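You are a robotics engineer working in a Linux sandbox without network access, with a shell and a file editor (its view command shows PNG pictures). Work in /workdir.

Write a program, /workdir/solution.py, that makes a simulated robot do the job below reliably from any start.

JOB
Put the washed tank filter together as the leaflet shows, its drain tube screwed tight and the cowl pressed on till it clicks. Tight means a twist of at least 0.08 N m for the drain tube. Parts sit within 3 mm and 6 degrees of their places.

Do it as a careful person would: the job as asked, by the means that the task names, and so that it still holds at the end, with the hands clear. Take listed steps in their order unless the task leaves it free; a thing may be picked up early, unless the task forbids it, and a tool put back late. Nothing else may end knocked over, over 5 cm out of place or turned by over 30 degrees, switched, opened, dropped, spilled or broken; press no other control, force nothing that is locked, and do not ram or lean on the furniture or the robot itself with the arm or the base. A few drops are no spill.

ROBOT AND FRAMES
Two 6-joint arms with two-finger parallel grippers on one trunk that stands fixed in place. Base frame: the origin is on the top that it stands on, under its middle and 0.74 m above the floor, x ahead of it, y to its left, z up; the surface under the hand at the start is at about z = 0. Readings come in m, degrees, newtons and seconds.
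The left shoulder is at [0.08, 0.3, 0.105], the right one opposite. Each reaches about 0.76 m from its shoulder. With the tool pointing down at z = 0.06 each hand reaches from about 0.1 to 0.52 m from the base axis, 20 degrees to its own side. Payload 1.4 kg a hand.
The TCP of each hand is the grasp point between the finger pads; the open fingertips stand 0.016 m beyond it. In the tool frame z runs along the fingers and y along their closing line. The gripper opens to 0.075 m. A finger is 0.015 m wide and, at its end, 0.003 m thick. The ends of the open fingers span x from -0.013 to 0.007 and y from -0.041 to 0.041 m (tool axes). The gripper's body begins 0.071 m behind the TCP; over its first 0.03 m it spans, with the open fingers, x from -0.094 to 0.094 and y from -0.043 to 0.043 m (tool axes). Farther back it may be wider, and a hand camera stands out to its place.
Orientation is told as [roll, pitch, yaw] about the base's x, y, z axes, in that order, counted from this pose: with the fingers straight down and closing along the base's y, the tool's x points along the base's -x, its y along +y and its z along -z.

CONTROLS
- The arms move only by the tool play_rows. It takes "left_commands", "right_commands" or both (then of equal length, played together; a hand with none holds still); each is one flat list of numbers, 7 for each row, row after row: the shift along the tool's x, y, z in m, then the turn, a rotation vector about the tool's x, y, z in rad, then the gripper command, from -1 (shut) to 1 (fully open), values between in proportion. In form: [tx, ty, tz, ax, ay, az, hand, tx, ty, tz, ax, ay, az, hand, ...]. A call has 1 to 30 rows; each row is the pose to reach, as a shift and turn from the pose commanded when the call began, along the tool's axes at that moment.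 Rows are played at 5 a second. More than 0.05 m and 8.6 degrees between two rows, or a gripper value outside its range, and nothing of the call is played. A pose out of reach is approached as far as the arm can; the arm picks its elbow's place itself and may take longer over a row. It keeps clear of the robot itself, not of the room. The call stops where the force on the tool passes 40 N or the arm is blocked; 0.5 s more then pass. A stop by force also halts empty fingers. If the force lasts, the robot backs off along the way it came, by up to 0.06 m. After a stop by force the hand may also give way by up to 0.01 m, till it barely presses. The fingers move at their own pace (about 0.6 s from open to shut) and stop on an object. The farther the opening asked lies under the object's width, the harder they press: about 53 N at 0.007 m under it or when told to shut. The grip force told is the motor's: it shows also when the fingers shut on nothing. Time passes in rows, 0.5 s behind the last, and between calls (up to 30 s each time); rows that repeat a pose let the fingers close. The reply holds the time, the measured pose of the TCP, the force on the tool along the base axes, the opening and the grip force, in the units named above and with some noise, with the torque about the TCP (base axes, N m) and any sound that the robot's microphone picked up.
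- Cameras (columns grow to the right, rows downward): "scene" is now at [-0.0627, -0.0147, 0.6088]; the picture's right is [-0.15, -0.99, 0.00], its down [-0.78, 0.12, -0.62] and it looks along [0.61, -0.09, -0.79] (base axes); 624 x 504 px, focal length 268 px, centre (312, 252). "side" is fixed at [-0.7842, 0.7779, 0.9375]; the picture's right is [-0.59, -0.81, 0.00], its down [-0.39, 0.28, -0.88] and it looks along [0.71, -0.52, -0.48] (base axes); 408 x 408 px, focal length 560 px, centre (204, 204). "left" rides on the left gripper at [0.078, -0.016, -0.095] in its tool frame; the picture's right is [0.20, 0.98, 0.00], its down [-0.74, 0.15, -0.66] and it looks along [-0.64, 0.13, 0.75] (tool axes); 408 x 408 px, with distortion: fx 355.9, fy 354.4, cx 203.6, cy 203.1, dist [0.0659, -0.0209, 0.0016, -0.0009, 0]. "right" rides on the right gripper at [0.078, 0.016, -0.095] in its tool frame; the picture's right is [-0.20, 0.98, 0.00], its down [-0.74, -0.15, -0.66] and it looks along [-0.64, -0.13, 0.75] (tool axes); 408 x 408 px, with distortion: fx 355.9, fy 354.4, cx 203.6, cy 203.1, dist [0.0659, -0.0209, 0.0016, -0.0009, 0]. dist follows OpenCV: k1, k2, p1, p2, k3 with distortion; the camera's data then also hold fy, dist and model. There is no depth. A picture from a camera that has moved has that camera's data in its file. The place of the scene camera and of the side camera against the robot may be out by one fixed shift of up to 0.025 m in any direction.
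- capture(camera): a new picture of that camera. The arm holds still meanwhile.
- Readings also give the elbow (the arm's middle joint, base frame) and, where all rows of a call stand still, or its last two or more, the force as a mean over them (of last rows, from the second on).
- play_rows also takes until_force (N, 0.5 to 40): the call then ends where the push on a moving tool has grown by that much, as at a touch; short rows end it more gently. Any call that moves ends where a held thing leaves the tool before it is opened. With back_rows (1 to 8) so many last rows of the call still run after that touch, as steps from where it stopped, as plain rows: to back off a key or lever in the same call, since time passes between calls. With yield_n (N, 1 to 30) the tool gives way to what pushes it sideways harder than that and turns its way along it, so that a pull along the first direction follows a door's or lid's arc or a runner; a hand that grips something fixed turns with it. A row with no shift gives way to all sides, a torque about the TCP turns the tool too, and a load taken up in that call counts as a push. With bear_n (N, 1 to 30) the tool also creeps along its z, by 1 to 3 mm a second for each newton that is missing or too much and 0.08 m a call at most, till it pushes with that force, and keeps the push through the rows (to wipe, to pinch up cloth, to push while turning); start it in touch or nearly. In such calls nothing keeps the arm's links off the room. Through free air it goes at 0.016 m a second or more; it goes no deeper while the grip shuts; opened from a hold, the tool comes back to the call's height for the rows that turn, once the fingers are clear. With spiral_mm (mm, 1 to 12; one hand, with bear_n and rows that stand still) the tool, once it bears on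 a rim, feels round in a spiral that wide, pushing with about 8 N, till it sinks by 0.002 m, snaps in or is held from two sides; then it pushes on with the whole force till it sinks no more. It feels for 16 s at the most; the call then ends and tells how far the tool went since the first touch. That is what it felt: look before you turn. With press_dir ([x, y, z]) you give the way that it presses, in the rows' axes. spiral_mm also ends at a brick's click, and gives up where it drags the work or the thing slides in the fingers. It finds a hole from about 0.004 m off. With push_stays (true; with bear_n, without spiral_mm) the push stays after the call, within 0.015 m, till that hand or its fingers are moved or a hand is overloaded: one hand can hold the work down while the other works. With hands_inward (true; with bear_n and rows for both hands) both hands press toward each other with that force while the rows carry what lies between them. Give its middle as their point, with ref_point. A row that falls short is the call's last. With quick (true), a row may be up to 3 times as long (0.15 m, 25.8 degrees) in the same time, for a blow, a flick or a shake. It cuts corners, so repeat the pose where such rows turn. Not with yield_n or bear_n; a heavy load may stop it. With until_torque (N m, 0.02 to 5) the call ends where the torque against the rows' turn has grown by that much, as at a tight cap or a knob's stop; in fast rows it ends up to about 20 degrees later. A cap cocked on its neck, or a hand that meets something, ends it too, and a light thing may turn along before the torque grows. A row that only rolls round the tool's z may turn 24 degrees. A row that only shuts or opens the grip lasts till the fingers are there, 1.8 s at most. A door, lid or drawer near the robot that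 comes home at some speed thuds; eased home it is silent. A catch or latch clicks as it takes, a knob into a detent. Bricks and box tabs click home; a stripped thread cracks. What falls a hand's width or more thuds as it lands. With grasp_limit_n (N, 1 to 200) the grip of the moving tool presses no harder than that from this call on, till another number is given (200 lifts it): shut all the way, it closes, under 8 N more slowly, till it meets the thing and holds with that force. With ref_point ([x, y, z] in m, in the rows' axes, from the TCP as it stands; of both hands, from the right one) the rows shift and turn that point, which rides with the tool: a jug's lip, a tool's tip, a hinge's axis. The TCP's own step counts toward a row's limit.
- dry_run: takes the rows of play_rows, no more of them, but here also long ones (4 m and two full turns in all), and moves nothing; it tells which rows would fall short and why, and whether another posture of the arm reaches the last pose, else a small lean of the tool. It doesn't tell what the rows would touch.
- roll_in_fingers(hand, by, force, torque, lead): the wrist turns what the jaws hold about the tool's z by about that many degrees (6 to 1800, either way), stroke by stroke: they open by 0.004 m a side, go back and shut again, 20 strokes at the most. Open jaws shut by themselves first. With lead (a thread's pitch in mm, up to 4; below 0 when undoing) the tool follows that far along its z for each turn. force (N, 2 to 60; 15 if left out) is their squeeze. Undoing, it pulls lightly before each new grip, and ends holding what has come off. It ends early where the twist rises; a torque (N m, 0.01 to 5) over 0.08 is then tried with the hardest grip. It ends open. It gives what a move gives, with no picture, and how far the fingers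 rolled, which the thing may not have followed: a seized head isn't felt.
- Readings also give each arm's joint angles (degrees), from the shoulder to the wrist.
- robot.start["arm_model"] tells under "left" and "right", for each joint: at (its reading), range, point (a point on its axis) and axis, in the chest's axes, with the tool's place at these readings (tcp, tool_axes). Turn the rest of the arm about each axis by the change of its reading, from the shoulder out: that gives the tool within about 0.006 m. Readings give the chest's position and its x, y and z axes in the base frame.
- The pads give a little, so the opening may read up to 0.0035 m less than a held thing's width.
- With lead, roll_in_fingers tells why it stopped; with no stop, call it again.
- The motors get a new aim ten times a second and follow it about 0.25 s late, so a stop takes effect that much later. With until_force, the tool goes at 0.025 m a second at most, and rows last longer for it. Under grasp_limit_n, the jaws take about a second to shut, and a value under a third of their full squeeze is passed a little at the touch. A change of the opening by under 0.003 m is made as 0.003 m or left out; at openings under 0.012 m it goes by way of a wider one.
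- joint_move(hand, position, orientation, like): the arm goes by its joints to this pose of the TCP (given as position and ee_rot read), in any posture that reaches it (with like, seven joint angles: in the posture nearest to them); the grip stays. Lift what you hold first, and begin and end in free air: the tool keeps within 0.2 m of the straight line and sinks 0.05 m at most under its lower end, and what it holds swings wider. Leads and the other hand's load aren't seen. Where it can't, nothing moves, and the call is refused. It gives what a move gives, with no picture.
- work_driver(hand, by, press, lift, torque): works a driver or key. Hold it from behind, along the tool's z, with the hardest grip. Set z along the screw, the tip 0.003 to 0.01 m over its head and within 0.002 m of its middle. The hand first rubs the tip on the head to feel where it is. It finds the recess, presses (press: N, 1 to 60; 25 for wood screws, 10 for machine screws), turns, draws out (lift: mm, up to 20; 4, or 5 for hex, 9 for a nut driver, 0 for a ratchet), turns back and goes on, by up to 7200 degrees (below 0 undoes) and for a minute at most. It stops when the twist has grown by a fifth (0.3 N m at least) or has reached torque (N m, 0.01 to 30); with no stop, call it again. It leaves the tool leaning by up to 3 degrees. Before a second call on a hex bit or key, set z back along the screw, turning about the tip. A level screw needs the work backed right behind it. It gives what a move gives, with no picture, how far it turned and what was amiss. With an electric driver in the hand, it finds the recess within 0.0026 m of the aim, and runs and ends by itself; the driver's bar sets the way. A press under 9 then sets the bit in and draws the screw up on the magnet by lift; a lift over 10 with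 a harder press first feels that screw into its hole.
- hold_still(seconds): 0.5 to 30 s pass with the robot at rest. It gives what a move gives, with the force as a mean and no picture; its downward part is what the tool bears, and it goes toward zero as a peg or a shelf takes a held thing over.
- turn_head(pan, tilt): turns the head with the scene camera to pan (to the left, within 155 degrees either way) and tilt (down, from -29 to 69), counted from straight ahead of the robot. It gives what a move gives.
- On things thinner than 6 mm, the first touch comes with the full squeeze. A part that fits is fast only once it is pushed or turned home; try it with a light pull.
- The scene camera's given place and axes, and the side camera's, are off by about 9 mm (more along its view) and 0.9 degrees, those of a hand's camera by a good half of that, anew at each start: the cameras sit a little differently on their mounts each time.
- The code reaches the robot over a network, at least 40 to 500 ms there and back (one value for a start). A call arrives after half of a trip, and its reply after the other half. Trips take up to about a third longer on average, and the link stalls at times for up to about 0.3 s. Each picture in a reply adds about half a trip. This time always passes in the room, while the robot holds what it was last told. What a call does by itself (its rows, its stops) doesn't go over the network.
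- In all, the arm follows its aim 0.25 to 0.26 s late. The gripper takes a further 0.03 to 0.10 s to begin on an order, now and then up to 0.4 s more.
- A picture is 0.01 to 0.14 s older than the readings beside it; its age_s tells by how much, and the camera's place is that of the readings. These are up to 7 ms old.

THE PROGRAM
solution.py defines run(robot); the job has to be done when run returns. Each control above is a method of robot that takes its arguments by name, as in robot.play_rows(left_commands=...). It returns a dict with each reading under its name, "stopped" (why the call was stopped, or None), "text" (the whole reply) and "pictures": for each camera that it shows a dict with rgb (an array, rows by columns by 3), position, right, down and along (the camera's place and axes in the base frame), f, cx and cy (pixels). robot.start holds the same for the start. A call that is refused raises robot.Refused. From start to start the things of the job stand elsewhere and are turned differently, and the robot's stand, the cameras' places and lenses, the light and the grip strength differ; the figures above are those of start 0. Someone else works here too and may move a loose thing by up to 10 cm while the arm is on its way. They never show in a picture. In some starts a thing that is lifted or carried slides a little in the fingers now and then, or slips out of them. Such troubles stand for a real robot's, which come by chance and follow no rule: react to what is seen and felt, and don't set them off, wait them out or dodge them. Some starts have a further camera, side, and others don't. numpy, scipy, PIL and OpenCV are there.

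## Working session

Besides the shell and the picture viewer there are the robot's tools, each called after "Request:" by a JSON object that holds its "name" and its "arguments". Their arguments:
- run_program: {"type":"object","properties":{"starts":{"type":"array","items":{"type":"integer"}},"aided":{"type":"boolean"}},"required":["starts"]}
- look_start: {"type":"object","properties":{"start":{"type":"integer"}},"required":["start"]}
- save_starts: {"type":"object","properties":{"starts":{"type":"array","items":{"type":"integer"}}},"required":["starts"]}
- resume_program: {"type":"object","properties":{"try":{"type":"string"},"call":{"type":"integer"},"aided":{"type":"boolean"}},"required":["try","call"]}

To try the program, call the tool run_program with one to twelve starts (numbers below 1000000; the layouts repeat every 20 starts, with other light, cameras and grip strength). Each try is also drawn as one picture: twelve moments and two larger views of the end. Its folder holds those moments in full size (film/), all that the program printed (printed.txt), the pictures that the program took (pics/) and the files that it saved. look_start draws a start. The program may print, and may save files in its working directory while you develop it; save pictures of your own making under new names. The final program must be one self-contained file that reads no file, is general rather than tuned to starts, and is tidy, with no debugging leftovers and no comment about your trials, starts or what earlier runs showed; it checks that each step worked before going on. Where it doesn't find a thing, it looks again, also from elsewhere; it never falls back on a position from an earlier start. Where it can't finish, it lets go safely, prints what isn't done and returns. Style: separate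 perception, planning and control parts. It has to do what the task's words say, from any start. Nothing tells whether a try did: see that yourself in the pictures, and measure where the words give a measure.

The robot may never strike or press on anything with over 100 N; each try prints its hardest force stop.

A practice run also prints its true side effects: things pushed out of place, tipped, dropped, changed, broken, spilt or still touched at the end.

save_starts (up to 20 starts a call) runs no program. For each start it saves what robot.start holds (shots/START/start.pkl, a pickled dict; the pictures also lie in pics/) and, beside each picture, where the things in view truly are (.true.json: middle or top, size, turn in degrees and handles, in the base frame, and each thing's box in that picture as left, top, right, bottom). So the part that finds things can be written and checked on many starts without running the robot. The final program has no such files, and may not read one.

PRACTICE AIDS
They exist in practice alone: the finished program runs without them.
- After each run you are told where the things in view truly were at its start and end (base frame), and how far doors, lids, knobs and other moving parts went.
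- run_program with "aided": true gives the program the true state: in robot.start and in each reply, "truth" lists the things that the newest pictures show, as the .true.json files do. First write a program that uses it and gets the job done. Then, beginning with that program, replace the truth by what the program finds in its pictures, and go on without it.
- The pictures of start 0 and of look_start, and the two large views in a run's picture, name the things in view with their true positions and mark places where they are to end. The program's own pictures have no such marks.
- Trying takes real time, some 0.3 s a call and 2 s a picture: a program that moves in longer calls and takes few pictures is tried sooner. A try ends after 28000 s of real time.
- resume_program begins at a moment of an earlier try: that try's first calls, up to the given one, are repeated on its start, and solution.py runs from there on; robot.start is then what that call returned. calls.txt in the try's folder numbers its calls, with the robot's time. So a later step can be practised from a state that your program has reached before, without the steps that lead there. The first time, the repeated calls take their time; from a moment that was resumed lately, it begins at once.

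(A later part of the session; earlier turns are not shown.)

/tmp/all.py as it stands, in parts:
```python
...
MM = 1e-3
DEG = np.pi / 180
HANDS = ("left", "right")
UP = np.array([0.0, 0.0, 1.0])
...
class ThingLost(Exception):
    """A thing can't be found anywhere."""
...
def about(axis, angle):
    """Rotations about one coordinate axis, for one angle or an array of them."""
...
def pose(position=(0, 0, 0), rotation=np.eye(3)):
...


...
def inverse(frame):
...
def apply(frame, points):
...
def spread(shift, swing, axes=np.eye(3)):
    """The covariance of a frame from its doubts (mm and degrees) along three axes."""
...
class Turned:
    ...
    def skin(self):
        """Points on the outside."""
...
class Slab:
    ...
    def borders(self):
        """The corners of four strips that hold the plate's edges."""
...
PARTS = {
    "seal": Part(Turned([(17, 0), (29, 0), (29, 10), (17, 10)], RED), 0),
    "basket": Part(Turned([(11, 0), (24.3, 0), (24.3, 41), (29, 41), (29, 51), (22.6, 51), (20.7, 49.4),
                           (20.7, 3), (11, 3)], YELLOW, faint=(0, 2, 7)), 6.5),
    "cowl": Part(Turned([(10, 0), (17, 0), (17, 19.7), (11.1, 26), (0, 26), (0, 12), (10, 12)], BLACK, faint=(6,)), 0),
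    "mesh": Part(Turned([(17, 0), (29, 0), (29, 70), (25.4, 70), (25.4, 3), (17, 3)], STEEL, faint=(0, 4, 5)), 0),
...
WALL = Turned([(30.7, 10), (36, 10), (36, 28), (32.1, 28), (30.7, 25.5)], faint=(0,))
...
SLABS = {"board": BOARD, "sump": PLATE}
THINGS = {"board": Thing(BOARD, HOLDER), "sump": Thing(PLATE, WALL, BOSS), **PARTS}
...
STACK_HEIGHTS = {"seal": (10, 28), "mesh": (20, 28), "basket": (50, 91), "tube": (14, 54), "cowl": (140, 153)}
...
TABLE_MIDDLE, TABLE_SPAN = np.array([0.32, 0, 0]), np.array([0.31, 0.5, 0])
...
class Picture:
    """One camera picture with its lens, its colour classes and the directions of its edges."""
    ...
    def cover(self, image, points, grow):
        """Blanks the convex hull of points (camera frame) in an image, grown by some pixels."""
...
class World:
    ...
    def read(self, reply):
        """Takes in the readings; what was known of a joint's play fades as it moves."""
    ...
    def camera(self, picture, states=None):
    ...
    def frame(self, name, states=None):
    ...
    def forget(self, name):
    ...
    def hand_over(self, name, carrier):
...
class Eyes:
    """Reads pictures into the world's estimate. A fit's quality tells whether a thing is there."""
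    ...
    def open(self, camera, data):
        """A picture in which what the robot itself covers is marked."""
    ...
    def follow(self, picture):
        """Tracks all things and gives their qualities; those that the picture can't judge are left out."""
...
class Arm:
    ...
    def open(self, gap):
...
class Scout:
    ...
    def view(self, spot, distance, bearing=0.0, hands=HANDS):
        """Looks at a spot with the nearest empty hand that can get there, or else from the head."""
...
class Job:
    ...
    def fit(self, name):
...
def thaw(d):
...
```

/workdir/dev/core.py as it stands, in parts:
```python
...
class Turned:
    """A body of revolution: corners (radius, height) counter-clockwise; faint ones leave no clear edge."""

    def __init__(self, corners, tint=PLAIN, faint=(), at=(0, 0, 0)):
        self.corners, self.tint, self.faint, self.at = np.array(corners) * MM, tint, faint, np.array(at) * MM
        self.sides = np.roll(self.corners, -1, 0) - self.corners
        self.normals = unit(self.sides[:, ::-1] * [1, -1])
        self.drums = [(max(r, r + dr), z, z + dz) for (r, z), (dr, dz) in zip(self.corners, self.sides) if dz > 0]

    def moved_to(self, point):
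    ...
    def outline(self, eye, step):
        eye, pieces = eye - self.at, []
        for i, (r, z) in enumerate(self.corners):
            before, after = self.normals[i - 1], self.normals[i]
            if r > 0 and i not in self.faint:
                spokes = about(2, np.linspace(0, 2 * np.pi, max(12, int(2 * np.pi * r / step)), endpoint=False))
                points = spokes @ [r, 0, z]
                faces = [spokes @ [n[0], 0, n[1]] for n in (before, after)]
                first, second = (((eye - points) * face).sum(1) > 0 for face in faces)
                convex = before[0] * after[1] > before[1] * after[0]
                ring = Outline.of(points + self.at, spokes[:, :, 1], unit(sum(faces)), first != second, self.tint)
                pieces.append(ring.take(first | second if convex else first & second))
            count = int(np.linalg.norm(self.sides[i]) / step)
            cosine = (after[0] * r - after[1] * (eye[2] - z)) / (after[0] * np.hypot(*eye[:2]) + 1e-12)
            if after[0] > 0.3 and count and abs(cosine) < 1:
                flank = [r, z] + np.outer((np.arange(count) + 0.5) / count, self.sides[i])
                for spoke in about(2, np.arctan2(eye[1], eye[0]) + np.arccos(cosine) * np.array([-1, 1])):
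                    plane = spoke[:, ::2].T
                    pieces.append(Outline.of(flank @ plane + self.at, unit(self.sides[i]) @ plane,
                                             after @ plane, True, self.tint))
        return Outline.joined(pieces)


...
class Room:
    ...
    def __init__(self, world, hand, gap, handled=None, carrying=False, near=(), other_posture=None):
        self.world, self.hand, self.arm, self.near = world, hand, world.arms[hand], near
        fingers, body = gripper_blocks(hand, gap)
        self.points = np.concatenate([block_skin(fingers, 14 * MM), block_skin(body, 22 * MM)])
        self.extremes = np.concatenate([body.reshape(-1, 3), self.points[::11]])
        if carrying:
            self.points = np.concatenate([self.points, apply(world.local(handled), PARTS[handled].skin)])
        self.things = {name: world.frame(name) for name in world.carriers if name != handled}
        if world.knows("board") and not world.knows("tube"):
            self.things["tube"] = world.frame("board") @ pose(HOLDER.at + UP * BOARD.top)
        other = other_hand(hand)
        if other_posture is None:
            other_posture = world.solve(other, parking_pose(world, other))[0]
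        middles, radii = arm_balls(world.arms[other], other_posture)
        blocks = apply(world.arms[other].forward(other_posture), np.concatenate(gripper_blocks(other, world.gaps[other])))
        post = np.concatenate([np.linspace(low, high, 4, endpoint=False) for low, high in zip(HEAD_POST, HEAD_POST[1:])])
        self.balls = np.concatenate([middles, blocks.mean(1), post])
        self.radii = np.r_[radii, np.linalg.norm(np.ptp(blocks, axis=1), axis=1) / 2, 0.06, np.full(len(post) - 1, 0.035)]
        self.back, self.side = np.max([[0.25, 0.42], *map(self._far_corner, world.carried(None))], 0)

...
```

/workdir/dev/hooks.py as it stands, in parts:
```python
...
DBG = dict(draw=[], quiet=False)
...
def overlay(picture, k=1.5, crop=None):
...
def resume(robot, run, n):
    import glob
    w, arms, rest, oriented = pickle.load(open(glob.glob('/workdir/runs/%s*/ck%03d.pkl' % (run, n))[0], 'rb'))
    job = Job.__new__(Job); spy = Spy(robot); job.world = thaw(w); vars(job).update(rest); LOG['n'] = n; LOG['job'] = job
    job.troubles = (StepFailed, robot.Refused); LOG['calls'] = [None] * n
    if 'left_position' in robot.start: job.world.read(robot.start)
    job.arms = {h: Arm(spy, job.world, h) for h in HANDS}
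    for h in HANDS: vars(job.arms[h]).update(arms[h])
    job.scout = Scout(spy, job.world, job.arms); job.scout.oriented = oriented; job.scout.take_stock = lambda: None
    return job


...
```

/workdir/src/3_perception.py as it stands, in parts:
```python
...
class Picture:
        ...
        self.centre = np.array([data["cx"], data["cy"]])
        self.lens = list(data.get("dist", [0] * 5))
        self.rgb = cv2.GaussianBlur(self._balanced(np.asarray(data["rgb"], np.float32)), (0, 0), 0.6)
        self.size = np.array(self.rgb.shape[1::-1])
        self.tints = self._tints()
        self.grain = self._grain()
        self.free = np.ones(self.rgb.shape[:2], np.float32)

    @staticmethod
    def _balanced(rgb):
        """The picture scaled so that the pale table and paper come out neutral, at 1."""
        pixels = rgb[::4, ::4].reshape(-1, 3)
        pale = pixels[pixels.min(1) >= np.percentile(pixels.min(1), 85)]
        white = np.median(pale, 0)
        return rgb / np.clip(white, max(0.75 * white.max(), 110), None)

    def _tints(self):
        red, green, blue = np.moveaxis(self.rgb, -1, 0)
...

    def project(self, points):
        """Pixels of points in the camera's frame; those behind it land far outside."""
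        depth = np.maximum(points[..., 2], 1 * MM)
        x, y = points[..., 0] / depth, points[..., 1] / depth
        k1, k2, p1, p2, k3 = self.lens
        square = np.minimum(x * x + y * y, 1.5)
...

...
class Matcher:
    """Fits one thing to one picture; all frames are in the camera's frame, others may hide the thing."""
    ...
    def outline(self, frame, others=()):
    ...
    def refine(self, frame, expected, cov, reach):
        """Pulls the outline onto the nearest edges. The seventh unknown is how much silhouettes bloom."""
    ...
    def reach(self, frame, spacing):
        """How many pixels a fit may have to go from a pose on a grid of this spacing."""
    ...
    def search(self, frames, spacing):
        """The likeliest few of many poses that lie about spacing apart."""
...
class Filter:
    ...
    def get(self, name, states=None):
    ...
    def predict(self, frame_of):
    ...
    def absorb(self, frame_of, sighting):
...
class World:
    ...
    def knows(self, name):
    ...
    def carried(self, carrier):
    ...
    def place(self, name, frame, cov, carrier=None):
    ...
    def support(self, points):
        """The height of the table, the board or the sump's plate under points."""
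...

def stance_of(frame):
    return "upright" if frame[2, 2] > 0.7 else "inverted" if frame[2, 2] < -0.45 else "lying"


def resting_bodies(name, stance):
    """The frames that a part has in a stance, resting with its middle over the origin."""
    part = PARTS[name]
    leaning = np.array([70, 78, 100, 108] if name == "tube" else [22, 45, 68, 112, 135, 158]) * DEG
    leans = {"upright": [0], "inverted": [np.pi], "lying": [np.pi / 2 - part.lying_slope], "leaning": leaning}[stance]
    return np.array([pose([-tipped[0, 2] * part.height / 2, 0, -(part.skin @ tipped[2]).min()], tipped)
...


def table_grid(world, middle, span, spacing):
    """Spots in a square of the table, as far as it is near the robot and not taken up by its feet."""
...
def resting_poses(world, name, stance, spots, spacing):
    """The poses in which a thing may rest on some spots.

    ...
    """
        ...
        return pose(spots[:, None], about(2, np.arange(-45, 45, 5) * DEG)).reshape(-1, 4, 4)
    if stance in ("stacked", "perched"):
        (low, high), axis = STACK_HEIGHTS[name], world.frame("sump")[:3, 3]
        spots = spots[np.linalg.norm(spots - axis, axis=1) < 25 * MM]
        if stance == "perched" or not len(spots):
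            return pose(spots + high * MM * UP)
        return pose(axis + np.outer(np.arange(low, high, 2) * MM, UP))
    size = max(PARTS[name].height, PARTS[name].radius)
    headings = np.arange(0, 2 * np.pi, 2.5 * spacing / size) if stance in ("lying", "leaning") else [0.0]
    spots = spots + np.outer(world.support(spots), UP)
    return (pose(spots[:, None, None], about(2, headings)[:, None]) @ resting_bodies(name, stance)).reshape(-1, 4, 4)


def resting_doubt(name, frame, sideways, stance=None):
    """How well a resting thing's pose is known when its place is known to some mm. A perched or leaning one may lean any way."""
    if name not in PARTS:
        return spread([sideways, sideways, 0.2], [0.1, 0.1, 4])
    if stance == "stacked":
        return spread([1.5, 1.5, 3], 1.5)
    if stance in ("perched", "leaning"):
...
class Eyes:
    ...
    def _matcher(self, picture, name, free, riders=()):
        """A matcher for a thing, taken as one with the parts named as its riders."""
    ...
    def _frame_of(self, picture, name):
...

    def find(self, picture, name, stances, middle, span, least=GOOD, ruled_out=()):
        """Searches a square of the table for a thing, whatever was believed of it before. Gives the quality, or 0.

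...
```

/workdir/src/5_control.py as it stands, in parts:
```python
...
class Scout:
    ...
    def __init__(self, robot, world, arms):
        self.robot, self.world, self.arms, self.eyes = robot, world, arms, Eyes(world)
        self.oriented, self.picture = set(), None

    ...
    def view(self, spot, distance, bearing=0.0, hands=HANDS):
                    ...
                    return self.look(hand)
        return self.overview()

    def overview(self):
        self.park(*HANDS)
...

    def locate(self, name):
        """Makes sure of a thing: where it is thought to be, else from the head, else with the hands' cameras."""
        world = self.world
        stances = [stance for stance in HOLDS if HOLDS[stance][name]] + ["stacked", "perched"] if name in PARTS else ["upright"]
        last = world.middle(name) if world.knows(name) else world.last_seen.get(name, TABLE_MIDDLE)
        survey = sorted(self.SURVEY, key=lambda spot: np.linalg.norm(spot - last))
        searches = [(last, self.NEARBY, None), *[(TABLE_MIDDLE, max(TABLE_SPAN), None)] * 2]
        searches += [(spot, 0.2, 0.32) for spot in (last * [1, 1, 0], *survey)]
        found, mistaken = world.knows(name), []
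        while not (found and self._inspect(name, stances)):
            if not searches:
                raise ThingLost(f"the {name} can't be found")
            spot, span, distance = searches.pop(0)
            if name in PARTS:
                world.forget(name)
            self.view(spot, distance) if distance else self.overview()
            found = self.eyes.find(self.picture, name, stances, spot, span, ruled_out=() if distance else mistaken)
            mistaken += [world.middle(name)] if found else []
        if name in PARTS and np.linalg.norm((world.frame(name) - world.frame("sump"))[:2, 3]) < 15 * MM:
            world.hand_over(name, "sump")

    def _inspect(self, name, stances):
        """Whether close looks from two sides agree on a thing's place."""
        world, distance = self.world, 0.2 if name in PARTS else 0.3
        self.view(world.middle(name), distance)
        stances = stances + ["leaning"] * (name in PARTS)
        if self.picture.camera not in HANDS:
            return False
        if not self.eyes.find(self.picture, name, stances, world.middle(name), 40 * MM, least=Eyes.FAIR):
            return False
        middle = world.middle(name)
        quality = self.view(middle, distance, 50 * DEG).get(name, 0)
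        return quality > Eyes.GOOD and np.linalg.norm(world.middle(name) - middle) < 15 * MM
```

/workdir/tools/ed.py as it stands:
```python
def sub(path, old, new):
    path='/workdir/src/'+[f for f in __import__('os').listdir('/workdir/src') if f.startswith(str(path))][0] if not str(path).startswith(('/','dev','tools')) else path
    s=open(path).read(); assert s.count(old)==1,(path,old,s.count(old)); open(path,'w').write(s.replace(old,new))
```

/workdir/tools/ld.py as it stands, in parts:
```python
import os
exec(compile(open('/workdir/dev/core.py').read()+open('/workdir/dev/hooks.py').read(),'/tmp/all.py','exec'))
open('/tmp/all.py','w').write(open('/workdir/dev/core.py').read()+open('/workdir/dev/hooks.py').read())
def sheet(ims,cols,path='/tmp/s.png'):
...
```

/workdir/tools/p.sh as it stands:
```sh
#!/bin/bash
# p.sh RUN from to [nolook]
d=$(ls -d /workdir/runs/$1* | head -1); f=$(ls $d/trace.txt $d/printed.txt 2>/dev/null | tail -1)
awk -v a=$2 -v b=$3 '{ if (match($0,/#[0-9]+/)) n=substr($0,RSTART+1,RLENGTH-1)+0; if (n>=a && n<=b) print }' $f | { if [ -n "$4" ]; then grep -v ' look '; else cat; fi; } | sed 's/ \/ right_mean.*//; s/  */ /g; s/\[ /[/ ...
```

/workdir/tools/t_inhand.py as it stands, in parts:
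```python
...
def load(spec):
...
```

View /tmp/s.png

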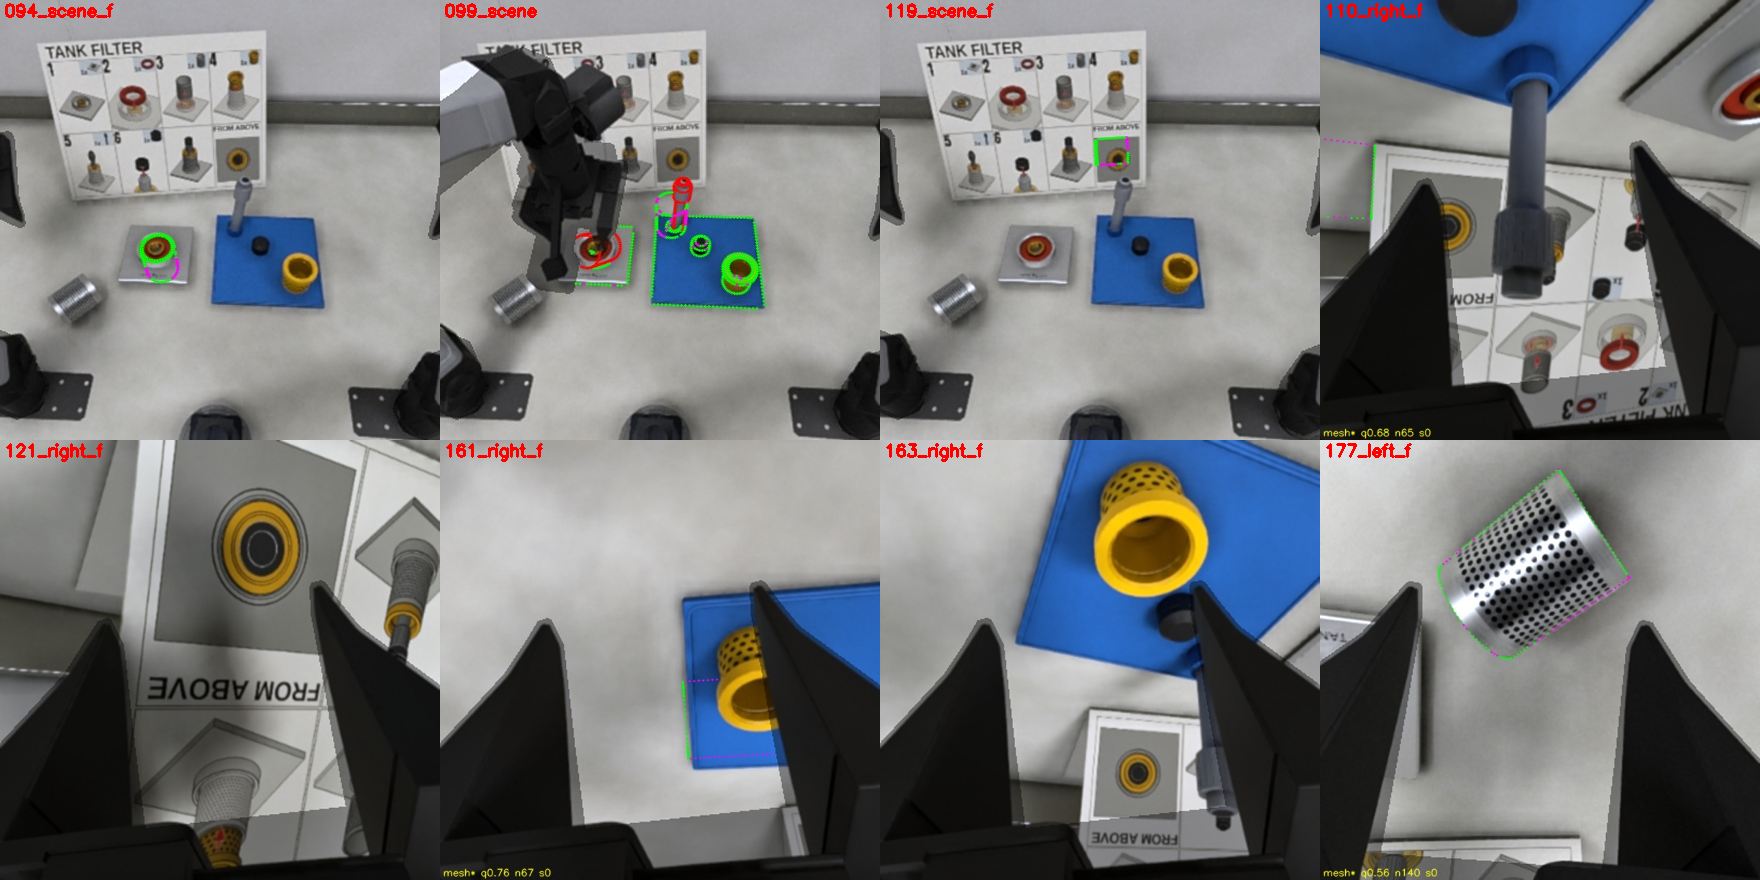

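```bash
cd /workdir && cat > /tmp/ch.py <<'E'
exec(open('/workdir/tools/ld.py').read())
import sys,glob
ims=[]
for a in sys.argv[1:]:
    run,n=a.split(':'); run=glob.glob('/workdir/runs/%s*'%run)[0]
    fs=[int(f[-13:-10]) for f in sorted(glob.glob(run+'/v*_scene.jpg'))]
    ps=[]
    for k in (fs[0],min(f for f in fs if f>=int(n))):
        w,cam,pic=pickle.load(open(run+'/w%03d.pkl'%k,'rb')); ps.append(Eyes(thaw(w)).open(cam,pic))
    d=cv2.GaussianBlur(np.abs(ps[1].rgb-ps[0].rgb).max(-1),(0,0),1.5); print(a,np.percentile(d,[50,80,90,95]).round(3)*100)
    im=(np.clip(ps[1].rgb[:,:,::-1]*170,0,255)).astype(np.uint8); im[...,2]=np.where(d>.1,255,im[...,2]); im[...,1]=np.where((d>.06)&(d<=.1),255,im[...,1])
    ims.append(im[100:480,110:550])
sheet(ims,4)
E
python3 /tmp/ch.py 030_start75:94 030_start68:131 030_start71:356 030_start72:99 030_start75:273 030_start77:128 030_start80:100 030_start82:30
```

```text
030_start75:94 [0.8 1.1 1.7 4. ]
030_start68:131 [0.8 1.  1.6 5. ]
030_start71:356 [ 0.5  2.1  8.3 18.6]
030_start72:99 [0.8 1.2 2.5 6.1]
030_start75:273 [ 0.9  1.6  4.9 13.1]
030_start77:128 [1.1 1.4 2.  4.9]
030_start80:100 [1.7 2.1 2.6 5.2]
030_start82:30 [0.5 0.7 1.8 4.3]
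```

View /tmp/s.png

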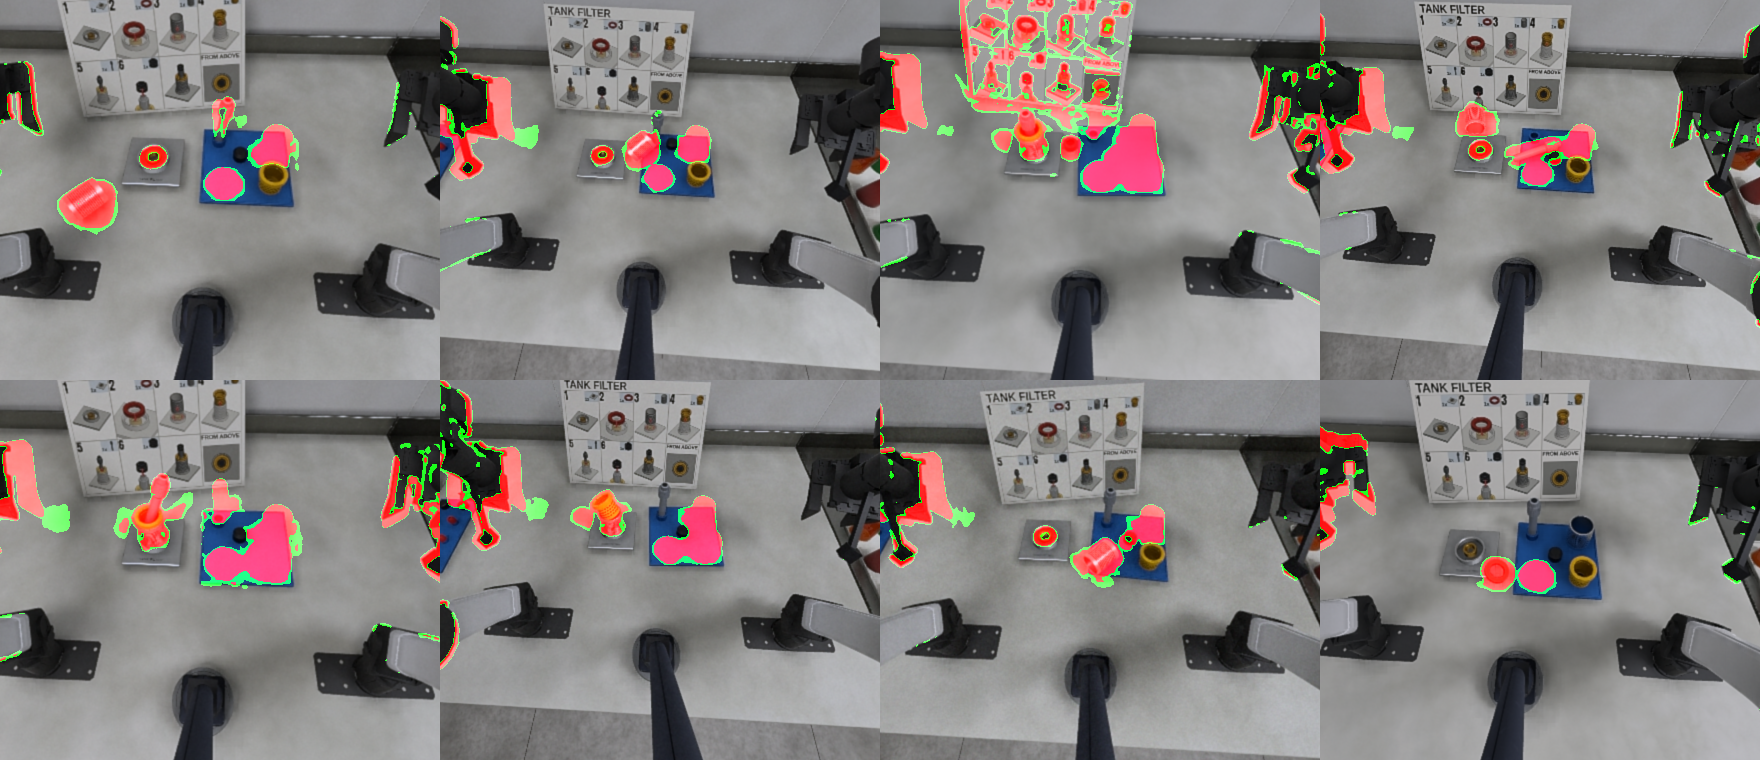

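```bash
cd /workdir && cat > /tmp/lf.py <<'E'
# image shift of the leaflet in each scene picture against the first
exec(open('/workdir/tools/ld.py').read())
import sys,glob
for a in sys.argv[1:]:
  for run in sorted(glob.glob('/workdir/runs/%s*'%a)):
    fs=[int(f[-13:-10]) for f in sorted(glob.glob(run+'/v*_scene.jpg'))]
    if len(fs)<2: continue
    out=[]
    for k in fs:
        try: w,cam,pic=pickle.load(open(run+'/w%03d.pkl'%k,'rb'))
        except Exception: continue
        g=cv2.cvtColor(pic['rgb'],cv2.COLOR_RGB2GRAY)
        if k==fs[0]:
            w1=thaw(pickle.load(open(run+'/w%03d.pkl'%fs[1],'rb'))[0]); p=Picture(cam,pic); x=w1.frame('board')[0,3]; y=(w1.frame('board')[1,3]+w1.frame('sump')[1,3])/2
            box=np.array([[x+.17,y+s*.12,0.02] for s in (-1,1)]+[[x+.24,y+s*.12,0.19] for s in (-1,1)]); m=np.ones(g.shape,np.uint8); p.cover(m,apply(inverse(w1.camera(p)),box),1)
            g0=g; pts=cv2.goodFeaturesToTrack(g,80,.03,4,mask=1-m); continue
        q,st,err=cv2.calcOpticalFlowPyrLK(g0,g,pts,None,winSize=(15,15),maxLevel=2); ok=(st[:,0]>0)&(err[:,0]<12)
        if ok.sum()>12: out.append((k,round(float(np.median(np.linalg.norm(q-pts,axis=-1)[ok])),1)))
    ch=[b for a_,b in zip([(0,0)]+out,out) if abs(a_[1]-b[1])>.35]
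    print(run[-11:],len(out),'last',out[-1:] ,ch[:8] if ch else '')
E
python3 /tmp/lf.py 030 028 026 025 024 | awk '{ if ($0 ~ /\] \[/) print; else n++ } END {print n, "runs without leaflet shift"}'
```

```text
030_start71 29 last [(499, 2.8)] [(228, 2.8), (335, 2.0), (356, 2.8)]
030_start77 9 last [(148, 1.2)] [(148, 1.2)]
030_start78 18 last [(457, 0.7)] [(136, 0.7)]
028_start60 39 last [(523, 4.0)] [(307, 4.0)]
028_start67 21 last [(382, 1.1)] [(216, 1.2)]
026_start47 29 last [(376, 0.9)] [(270, 2.1), (314, 0.9)]
42 runs without leaflet shift
```

```bash
cd /workdir && for a in 030_start71:228 030_start77:148 030_start78:136 028_start60:307 028_start67:216 026_start47:270; do r=${a%:*}; n=${a#*:}; echo "== $a"; ls runs/$r/v*_scene.jpg | sed 's/.*\/v//; s/_scene.jpg//' | tr '\n' ' '; echo; cut -c1-110 runs/$r/printed.txt | uniq -f1 | head -8; done; W=150 tools/p.sh 030_start71 181 228 x | grep -E 'travel|find|GRASP|Setback|==' | cut -c1-130
```

```text
== 030_start71:228
004 005 019 028 044 090 109 129 147 166 186 191 195 199 200 209 228 335 356 361 368 373 382 387 396 401 410 415 424 429 438 443 452 457 466 471 480 485 494 499 508 
#14 Setback: the seal is not where it was
#181 Setback: (injected drop of the tube from [363.81  91.88 138.39] axis [-10.95  -7.56])
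#181 Setback: the part slipped out of the fingers
#333 == #333 nip -> 0.15999999999999998
#351 Setback: (injected drop of the cowl from [343.65  43.54 165.48] axis [-10.19  -6.35])
#351 Setback: the part slipped out of the fingers
#368 Setback: no hand can take the cowl where it is and bring it to its place
#512 Not done: the cowl.
== 030_start77:148
004 005 025 072 089 107 128 133 137 148 
#120 Setback: (injected drop of the basket from [327.7  132.78 114.37] axis [-0.46  0.26])
#120 Setback: the part slipped out of the fingers
#181 Giving up: the basket can't be found
#184 Not done: the basket, the tube, the cowl.
#184 == end #184 looks 64  580s
mesh [-1.2, -0.2, 21.7]
== 030_start78:136
004 005 027 077 099 101 102 106 120 136 168 191 196 200 205 220 242 258 323 340 442 457 
#92 Setback: (injected drop of the mesh from [383.87  13.65  88.67] axis [-6.58  1.38])
#92 Setback: the part slipped out of the fingers
#186 Setback: (injected drop of the basket from [329.28 125.19 112.8 ] axis [-0.17 -0.25])
#186 Setback: the part slipped out of the fingers
#440 == #440 nip -> 0.25
#478 The tank filter is together.
#478 == end #478 looks 147  1372s
cowl [0.2, -2.0, 140.0] tube [-1.6, -1.9, 14.4] mesh [-0.6, -0.3, 20.5] basket [-1.9, -2.2, 51.4]
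== 028_start60:307
004 005 025 074 092 094 103 120 129 148 164 184 189 194 210 219 234 253 273 278 282 286 291 307 316 330 365 371 377 381 430 446 450 454 458 497 505 509 510 514 523 
#87 Setback: (injected drop of the mesh from [297.95 -55.34 151.65] axis [-9.09  9.43])
#87 Setback: the part slipped out of the fingers
#179 Setback: (injected drop of the basket from [327.64 132.91 113.82] axis [-0.03 -0.05])
#179 Setback: the part slipped out of the fingers
#266 Setback: (injected drop of the tube from [331.04 129.24 126.47] axis [-0.23  0.19])
#266 Setback: the part slipped out of the fingers
#360 Setback: the tube is not where it was
#438 Setback: something holds the left hand back
== 028_start67:216
004 005 024 066 080 102 124 129 130 135 150 170 193 198 203 216 223 237 334 354 359 364 382 
#119 Setback: (injected drop of the basket from [340.9   96.76 114.5 ] axis [0.95 0.79])
#119 Setback: the part slipped out of the fingers
#187 Setback: (injected drop of the tube from [386.68  -5.67 106.79] axis [-21.81  23.21])
#187 Setback: the part slipped out of the fingers
#209 Setback: something holds the left hand back
#332 == #332 nip -> 0.28
#348 Setback: (injected drop of the cowl from [342.28 -70.1   69.57] axis [ 0.96 -0.25])
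#348 Setback: the part slipped out of the fingers
== 026_start47:270
004 005 025 070 085 101 110 122 138 155 171 175 180 196 205 223 227 228 270 281 289 298 304 314 331 340 349 350 363 376 
#105 Setback: the basket is not where it was
#167 Setback: the part slipped out of the fingers
#265 Setback: the left arm was at the end of its reach
#382 Not done: the tube, the cowl.
#382 == end #382 looks 127  964s
basket [-2.0, 0.5, 51.9] mesh [-2.3, 0.6, 22.5]
Setback: (injected drop of the tube from [363.81 91.88 138.39] axis [-10.95 -7.56])
Setback: the part slipped out of the fingers
== #182 recover (448s)
 #185 left travel(1) at [256.88 342.13 190.6] miss [1.05 0.55 0.6 0.13 -0.3 0.12] F [0.6, 0.4, 1.4] Tz -0.02 gap 0.0 0.0
 #188 left travel(1) at [256.22 165.18 181.32] miss [-0.65 -0.28 -0.42 -0.19 0.23 0.] F [-0.1, 0.5, -0.1] Tz 0.02 gap 75.0 0.1
== #189 locate tube (461s)
 #190 left travel(1) at [255. 342.02 189.7] miss [-0.83 0.44 -0.3 -0.08 0.29 -0.28] F [-2.6, -0.1, -3.1] Tz -0.06 gap 75.0 0.0
 #191 find tube up,ly,st,pe in scene span 0.13 -> q0.43 [452.96 46.87 10.02] axis [-0.05 -1. 0.05] (2.3s)
 #192 right travel(1) at [402.07 -49.25 124.47] miss [1.13 -1.52 2.19 -0.07 -0.31 -0.49] F [-3.1, -1.7, -1.6] Tz -0.01 gap 75.0 0.
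 #193 find tube ly in right span 0.13 -> q0.00 (1.7s)
 #193 find tube up,ly,st,pe,le in right span 0.04 -> q0.00 (1.6s)
 #194 right travel(1) at [258.67 -341.19 188.66] miss [2.84 0.39 -1.34 -0.04 -0.03 0.48] F [0.3, 0.4, -0.4] Tz 0.02 gap 75.0 0.0
 #195 find tube up,ly,st,pe in scene span 0.50 -> q0.44 [617.81 5.81 9.7] axis [-0.99 -0.04 0.09] (20.5s)
 #196 left travel(1) at [484.07 33.87 115.15] miss [0.6 -0.41 1.71 0.06 -0.15 0.32] F [4.3, -1.9, 2.0] Tz 0.11 gap 75.0 0.0
 #197 find tube ly in left span 0.13 -> q0.00 (1.4s)
 #197 find tube up,ly,st,pe,le in left span 0.04 -> q0.00 (1.8s)
 #198 left travel(1) at [259.11 342.64 189.85] miss [3.28 1.06 -0.15 0.17 -0.26 -0.46] F [-2.3, 0.1, -4.4] Tz 0.02 gap 75.0 0.0
 #199 find tube up,ly,st,pe in scene span 0.50 -> q0.52 [29.31 -317.44 10.23] axis [0. -1. 0.05] (20.1s)
 #201 left travel(1) at [260.01 132.65 170.71] miss [0.4 1.25 -0.33 -0. 0.34 0.51] F [3.4, -3.3, 4.6] Tz 0.06 gap 75.0 0.0
 #202 find tube up,ly,st,pe in left span 0.20 -> q0.00 (4.8s)
 #203 left travel(1) at [267.94 97.49 193.08] miss [-1.08 -0.89 0.07 -0.11 -0.2 -0.27] F [0.1, 0.6, 0.6] Tz -0.06 gap 75.0 0.0
 #204 find tube up,ly,st,pe in left span 0.20 -> q0.59 [450.18 56.63 9.62] axis [0.01 1. 0.06] (5.8s)
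 #205 left travel(1) at [420.51 126.65 92.16] miss [-0.49 -0.43 1.07 -0.21 -0.41 -0.04] F [-0.5, 0.9, -0.4] Tz 0.02 gap 75.0 0.0
 #206 find tube ly in left span 0.13 -> q0.74 [385.73 88.46 16.66] axis [0.66 0.75 -0.05] (1.8s)
 #206 find tube up,ly,st,pe,le in left span 0.04 -> q0.75 [385.3 88.8 15.97] axis [0.66 0.75 -0.05] (1.7s)
 #207 left travel(1) at [401.94 134.5 88.69] miss [0.2 0.45 -0.9 0.07 0.48 -0.07] F [-4.7, 2.2, -2.1] Tz -0.05 gap 75.0 0.1
== #208 fit tube (656s)
GRASP tube lying left cost 10.4 tilt 90 h 110 q [-9. 30. 91. 48. 10. -59.] home 0.3s
 #211 left travel(1) at [449.99 183.85 76.03] miss [-0.82 -0.25 -1.09 0.22 0.16 -0.23] F [0.1, -0.3, -1.3] Tz 0.03 gap 46.9 0.1
== #225 put tube (688s)
 #227 left travel(2) at [320.39 129.73 235.26] miss [0.61 0.81 0.01 -0.06 -0.14 0.26] F [1.6, 0.1, 0.7] Tz -0.03 gap 28.7 31.1
```

```bash
cd /workdir && rm -rf /tmp/src_before031 && cp -r src /tmp/src_before031 && python3 - <<'E'
exec(open('/workdir/tools/ed.py').read())
# --- perception
sub(3, '''    def project(self, points):
        """Pixels of points''', '''    def changes_since(self, earlier):
        """A mask of where the picture differs from an earlier one of the same view."""
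        contrast = cv2.GaussianBlur(np.abs(self.rgb - earlier.rgb).max(-1), (0, 0), 1.5)
        return cv2.dilate((contrast > 0.08).astype(np.float32), np.ones((5, 5)))

    def project(self, points):
        """Pixels of points''')
sub(3, '''    leaning = np.array([70, 78, 100, 108] if name == "tube" else [22, 45, 68, 112, 135, 158]) * DEG
''', '''    leaning = np.array({"tube": [70, 78, 100, 108], "seal": [22, 45, 68]}.get(name, [22, 45, 68, 112, 135, 158])) * DEG
''')
sub(3, '''    if stance in ("stacked", "perched"):
        (low, high), axis = STACK_HEIGHTS[name], world.frame("sump")[:3, 3]
        spots = spots[np.linalg.norm(spots - axis, axis=1) < 25 * MM]
        if stance == "perched" or not len(spots):
            return pose(spots + high * MM * UP)
        return pose(axis + np.outer(np.arange(low, high, 2) * MM, UP))
    size = max(PARTS[name].height, PARTS[name].radius)
    headings = np.arange(0, 2 * np.pi, 2.5 * spacing / size) if stance in ("lying", "leaning") else [0.0]
    spots = spots + np.outer(world.support(spots), UP)
    return (pose(spots[:, None, None], about(2, headings)[:, None]) @ resting_bodies(name, stance)).reshape(-1, 4, 4)
''', '''    size = max(PARTS[name].height, PARTS[name].radius)
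    headings = [0.0] if stance in ("upright", "inverted") else np.arange(0, 2 * np.pi, 2.5 * spacing / size)
    if stance in ON_THE_STACK:
        (low, high), axis = STACK_HEIGHTS[name], world.frame("sump")[:3, 3]
        spots = spots[np.linalg.norm(spots - axis, axis=1) < 25 * MM] + high * MM * UP
        if stance == "stacked" and len(spots):
            return pose(axis + np.outer(np.arange(low, high, 2) * MM, UP))
        bodies = pose(rotation=about(1, np.arange(3, 35, 8) * DEG))
    else:
        spots, bodies = spots + np.outer(world.support(spots), UP), resting_bodies(name, stance)
    return (pose(spots[:, None, None], about(2, headings)[:, None]) @ bodies).reshape(-1, 4, 4)
''')
sub(3, '''def stance_of(frame):''', '''ON_THE_STACK = ("stacked", "perched")


def stance_of(frame):''')
s=open('src/3_perception.py').read()
i=s.index('    def find(self, picture, name, stances')
s=s[:i]+'''    def _unexplained(self, picture, name, stance):
        """A mask that leaves out the other things, as far as they might pass for a thing in this stance."""
        world, free = self.world, picture.free.copy()
        blanks = [(other, PARTS[other].skin) for other in world.carried(None) if other in PARTS]
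        if world.knows("sump") and name in PARTS and stance not in ON_THE_STACK:
            blanks += [("sump", WALL.skin()), *((other, PARTS[other].skin) for other in world.carried("sump"))]
        if stance in ("lying", "leaning"):
            blanks += [(other, strip) for other in SLABS if world.knows(other) for strip in SLABS[other].borders()]
        for other, points in blanks:
            if other != name:
                grow = 2 if picture.camera in HANDS else 1
                picture.cover(free, apply(inverse(world.camera(picture)) @ world.frame(other), points), grow)
        return free

    def _spots(self, picture, middle, span, spacing, within):
        """Spots in a square of the table from which a thing might reach into a mask of the picture."""
        spots = table_grid(self.world, middle, span, spacing)
        pixels = picture.project(apply(inverse(self.world.camera(picture)), spots + 20 * MM * UP))
        framed = ((pixels > -picture.size / 4) & (pixels < 1.25 * picture.size)).all(1)
        columns, rows = np.clip(pixels, 0, picture.size - 1).astype(int).T
        return spots[framed & (cv2.dilate(within, np.ones((7, 7)))[rows, columns] > 0)]

    def find(self, picture, name, stances, middle, span, least=GOOD, since=None, ruled_out=()):
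        """Searches a square of the table for a thing, whatever was believed of it before. Gives the quality, or 0.

        Given an earlier picture of the same view, only what has changed since then is searched.
        """
        world = self.world
        camera, doubt = world.filter.predict(lambda states: world.camera(picture, states))
        to_camera, spacing = inverse(camera), 4 * MM if name in PARTS else 6 * MM
        swing, vague = np.kron(np.eye(2), to_camera[:3, :3]), spread(1, 0.3) if world.knows("board") else doubt
        within = picture.changes_since(since) if since else np.ones_like(picture.free)
        spots = self._spots(picture, middle, span, spacing, within)
        for spot in ruled_out:
            spots = spots[np.hypot(*(spots - spot)[:, :2].T) > 40 * MM]
        fits = []
        for stance in stances:
            matcher = self._matcher(picture, name, within * self._unexplained(picture, name, stance), world.carried(name))
            for patch in [spots] if stance in ON_THE_STACK else np.array_split(spots, len(spots) // 3000 + 1):
                for start in matcher.search(to_camera @ resting_poses(world, name, stance, patch, spacing), spacing):
                    cov = resting_doubt(name, camera @ start, 6, stance) + vague
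                    sighting = matcher.refine(start, start, swing @ cov @ swing.T, matcher.reach(start, spacing))
                    if sighting and sighting.quality > least and matcher.shows_enough(sighting):
                        odds = 0.85 if stance in ("perched", "leaning") else 1
                        fits.append((odds * Matcher.merit(sighting), sighting, camera @ start, stance))
        if not fits:
            return 0
        _, sighting, rest, stance = max(fits, key=lambda fit: fit[0])
        world.place(name, rest, resting_doubt(name, rest, 40, stance), "sump" if stance == "stacked" else None)
        world.filter.absorb(self._frame_of(picture, name), sighting)
        return sighting.quality
'''
open('src/3_perception.py','w').write(s)
sub(3, '''    @staticmethod
    def merit(sighting):''', '''    def shows_enough(self, sighting):
        """Whether a fit rests on so much of the outline that it isn't just some edge."""
        return sighting.count > 0.4 * len(self.outline(sighting.frame, self.others).points)

    @staticmethod
    def merit(sighting):''')
E
grep -n "neighbours\|manner" src/*.py; cat tools/t_scene.py | head -40
```

```text
exec(open('/workdir/tools/ld.py').read())
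import sys
ims=[]; DBG['quiet']=True
class R:
    def capture(s,camera): return dict(pictures={camera:s.start['pictures'][camera]})
    def turn_head(s,**k): pass
os.chdir('/tmp')
for s in map(int,sys.argv[1:]):
    st=pickle.load(open(f'/workdir/shots/{s}/start.pkl','rb')); w=World(st); r=R(); r.start=st; LOG['pic']=None; sc=Scout(r,w,{}); sc.park=lambda *a:None; t=time.time()
    sc.take_stock(); p=sc.picture
    if s<20: pickle.dump(freeze(w),open(f'/workdir/dev/world{s}.pkl','wb'))
    c=p.project(apply(inverse(w.camera(p)),w.frame('board')[:3,3]+[0.02,.08,0])) if w.knows('board') else np.array([300,250])
    im,tx=overlay(p,1.8,(c[0]-105,c[1]-70,c[0]+105,c[1]+90)); ims.append(im); print(s,re.sub(r'\* | s0| n\d+','',tx),fmt(w.frame('tube'),w.frame('board')) if w.knows('tube') else None,'%.1fs'%(time.time()-t),flush=True)
sheet(ims,5)
```

```bash
cd /workdir && rm -rf /tmp/worlds_old && mkdir /tmp/worlds_old && cp dev/world*.pkl /tmp/worlds_old/ && python3 - <<'E'
exec(open('/workdir/tools/ed.py').read())
sub(3, '''    leaning = np.array({"tube": [70, 78, 100, 108], "seal": [22, 45, 68]}.get(name, [22, 45, 68, 112, 135, 158])) * DEG
''', '''    leaning = np.array([70, 78, 100, 108] if name == "tube" else range(10, 90 if name == "seal" else 170, 22)) * DEG
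''')
sub(2, '''    """A body of revolution: corners (radius, height) counter-clockwise; faint ones leave no clear edge."""''',
 '''    """A body of revolution: corners (radius, height) counter-clockwise; faint ones leave no clear edge from above."""''')
sub(2, "if r > 0 and i not in self.faint:", "if r > 0 and (i not in self.faint or eye[2] < z == 0):")
s=open('src/5_control.py').read()
i=s.index('    def locate(self, name):')
s=s[:i]+'''    def locate(self, name):
        """Makes sure of a thing: where it is thought to be, else from the head, else with the hands' cameras."""
        world, mistaken = self.world, []
        last = world.middle(name) if world.knows(name) else world.last_seen.get(name, TABLE_MIDDLE)
        survey = [last * [1, 1, 0], *sorted(self.SURVEY, key=lambda spot: np.linalg.norm(spot - last))]
        searches = [(TABLE_MIDDLE, max(TABLE_SPAN), self.first_overview)] * 3 + [(last, self.NEARBY, None)]
        searches += [(spot, 0.2, None) for spot in survey]
        found = world.knows(name)
        while not (found and self._inspect(name)):
            if not searches:
                raise ThingLost(f"the {name} can't be found")
            from_head = len(searches) > len(survey)
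            spot, span, since = searches.pop(0)
            if name in PARTS:
                world.forget(name)
            self.overview() if from_head else self.view(spot, 0.32)
            found = self.eyes.find(self.picture, name, stances_for(name), spot, span, since=since, ruled_out=mistaken * from_head)
            mistaken += [world.middle(name)] if found else []
        if name in PARTS and np.linalg.norm((world.frame(name) - world.frame("sump"))[:2, 3]) < 15 * MM:
            world.hand_over(name, "sump")

    def _inspect(self, name):
        """Whether close looks from two sides agree on a thing's place."""
        world, distance = self.world, 0.2 if name in PARTS else 0.3
        self.view(world.middle(name), distance)
        if self.picture.camera not in HANDS:
            return False
        if not self.eyes.find(self.picture, name, stances_for(name), world.middle(name), 40 * MM, least=Eyes.FAIR):
            return False
        middle = world.middle(name)
        quality = self.view(middle, distance, 50 * DEG).get(name, 0)
        return quality > Eyes.GOOD and np.linalg.norm(world.middle(name) - middle) < 15 * MM
'''
open('src/5_control.py','w').write(s)
sub(5, "self.oriented, self.picture = set(), None", "self.oriented, self.picture, self.first_overview = set(), None, None")
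sub(5, '''        self.overview()
        for name in THINGS:''', '''        self.overview()
        self.first_overview = self.picture
        for name in THINGS:''')
sub(3, '''def stance_of(frame):''', '''def stances_for(name):
    """The ways in which a thing may have come to rest."""
    if name not in PARTS:
        return ["upright"]
    return ["upright", "lying", "leaning", *ON_THE_STACK] + ["inverted"] * (name not in ("seal", "tube"))


def stance_of(frame):''')
sub(4, '''map(self._far_corner, world.carried(None))], 0)''', '''map(self._far_corner, {handled, *SLABS} & {*world.carried(None)})], 0)''')
# dev hooks
sub('dev/hooks.py', "job.scout.take_stock = lambda: None\n", "job.scout.take_stock = lambda: None\n    f0 = sorted(glob.glob('/workdir/runs/%s*/v*_scene.jpg' % run))[0]; job.scout.first_overview = Picture('scene', pickle.load(open(f0[:-14] + 'w' + f0[-13:-10] + '.pkl', 'rb'))[2])\n")
E
./build.sh; ls shots | wc -l; ls shots | tr '\n' ' '
cat > tools/t_find.py <<'E'
# t_find.py run:n:name ... : offline whole-table search in the first overview at or after call n
exec(open('/workdir/tools/ld.py').read())
import sys,glob
ims=[]
for a in sys.argv[1:]:
    run,n,name=a.split(':'); run=glob.glob('/workdir/runs/%s*'%run)[0]
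    fs=[int(f[-13:-10]) for f in sorted(glob.glob(run+'/v*_scene.jpg'))]
    first=Picture('scene',pickle.load(open(run+'/w%03d.pkl'%fs[0],'rb'))[2])
    w,cam,pic=pickle.load(open(run+'/w%03d.pkl'%min(f for f in fs if f>=int(n)),'rb')); w=thaw(w); w.forget(name); e=Eyes(w); p=e.open(cam,pic); e.follow(p); DBG['draw']=[]
    print(a,end='')
    e.find(p,name,stances_for(name),TABLE_MIDDLE,.5,since=first)
    c=p.project(apply(inverse(w.camera(p)),w.middle(name) if w.knows(name) else TABLE_MIDDLE)); c=np.clip(c,[70,70],p.size-70)
    im=overlay(p,2.2,(*(c-70),*(c+70)))[0]; cv2.putText(im,a[-14:],(4,16),0,.5,(0,0,255),1); ims.append(im)
sheet(ims,6,os.environ.get('OUT','/tmp/s.png'))
E
for r in runs/028* runs/030*; do grep -E "injected drop" $r/printed.txt | sed -E "s|#([0-9]+) .* of the ([a-z]+) .*|${r#runs/}:\1:\2|"; done > /tmp/drops.txt; wc -l /tmp/drops.txt
```

```text
40
0 1 10 11 12 13 14 15 16 17 18 19 2 20 21 22 23 24 25 26 27 28 29 3 30 31 32 33 34 35 36 37 38 39 4 5 6 7 8 9 48 /tmp/drops.txt
```

```bash
cd /workdir && (OUT=/tmp/s1.png timeout 570 python3 tools/t_find.py $(head -24 /tmp/drops.txt) > /tmp/f1.txt 2>&1 &) ; OUT=/tmp/s2.png timeout 570 python3 tools/t_find.py $(tail -24 /tmp/drops.txt) > /tmp/f2.txt 2>&1; sleep 5; cat /tmp/f1.txt /tmp/f2.txt | sed 's/ *#0 find.*->//; s/  */ /g' | cut -c1-120
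```

```text
028_start81:79:mesh q0.61 [181.28 179.04 19.12] axis [-0.47 -0.16] (34.5s)
028_start81:337:cowl q0.88 [171.36 100.97 8.37] axis [ -5.88 -29.77] (7.5s)
030_start68:23:seal q0.76 [317.85 132.8 19.23] axis [-0.3 0.42] (2.4s)
030_start68:123:mesh q0.60 [417.72 90.53 29.06] axis [-0.67 -0.74 -0.02] (13.6s)
030_start70:127:basket q0.82 [259.19 -13.38 8.2 ] axis [-0.05 0.03] (11.1s)
030_start70:310:cowl q0.77 [320.29 2.16 0. ] axis [-0. 0.01] (7.9s)
030_start71:181:tube q0.53 [445.51 -55.53 10.08] axis [0.05 1. 0.05] (20.7s)
030_start71:351:cowl q0.66 [350.91 41.47 26. ] axis [-0. -0. -1.] (11.5s)
030_start72:91:mesh q0.56 [462.55 165.53 29.15] axis [-0.98 -0.2 -0.02] (16.8s)
030_start75:24:seal q0.82 [326.45 127.17 24.95] axis [-0.24 0.04] (1.9s)
030_start75:87:mesh q0.73 [314.86 126.52 26.85] axis [-23.01 -12.62] (13.9s)
030_start75:265:tube q0.63 [325.41 133.91 52.44] axis [ 14.59 -19.44] (23.4s)
030_start76:20:seal q0.79 [311.98 111.6 27.56] axis [-0.24 -1.26] (2.8s)
030_start76:109:mesh q0.59 [ 371.01 -106.92 8.2 ] axis [ 0.02 -0. ] (11.5s)
030_start76:183:basket q0.76 [320.72 129.26 49.27] axis [0.48 0.48] (13.7s)
030_start77:120:basket q0.63 [325.34 125.57 87.3 ] axis [13.97 28.56] (11.5s)
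030_start78:92:mesh q0.70 [320.71 123.21 26.62] axis [-28.47 -4.96] (14.0s)
030_start78:186:basket q0.71 [538.07 -27.62 57.61] axis [ 0.61 -0.2 -0.76] (18.3s)
030_start79:22:seal q0.92 [303.38 -33.6 8.21] axis [-0.07 -0. ] (1.4s)
030_start79:359:cowl q0.99 [154.27 399.77 27.72] axis [-0.85 -0.22 -0.47] (7.3s)
030_start80:95:mesh q0.74 [289.45 -49.59 36.94] axis [-0.68 0.73 -0.06] (11.3s)
030_start82:20:seal q0.80 [206.09 59.46 0.01] axis [-0.05 -0.03] (1.8s)
030_start82:185:basket q0.81 [ 205.66 -115.29 8.21] axis [-0.08 0.03] (9.5s)
030_start82:255:tube q0.59 [259.58 135.91 21.42] axis [-0.18 -0.34] (21.9s)
```

```bash
cd /workdir && sleep 45; cat /tmp/f1.txt | sed 's/ *#0 find.*->//; s/  */ /g' | cut -c1-120; ls -la /tmp/s1.png /tmp/s2.png
```

```text
-rw-r--r-- 1 agent agent 4099193 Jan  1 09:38 /tmp/s1.png
-rw-r--r-- 1 agent agent 2671045 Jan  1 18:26 /tmp/s2.png
```

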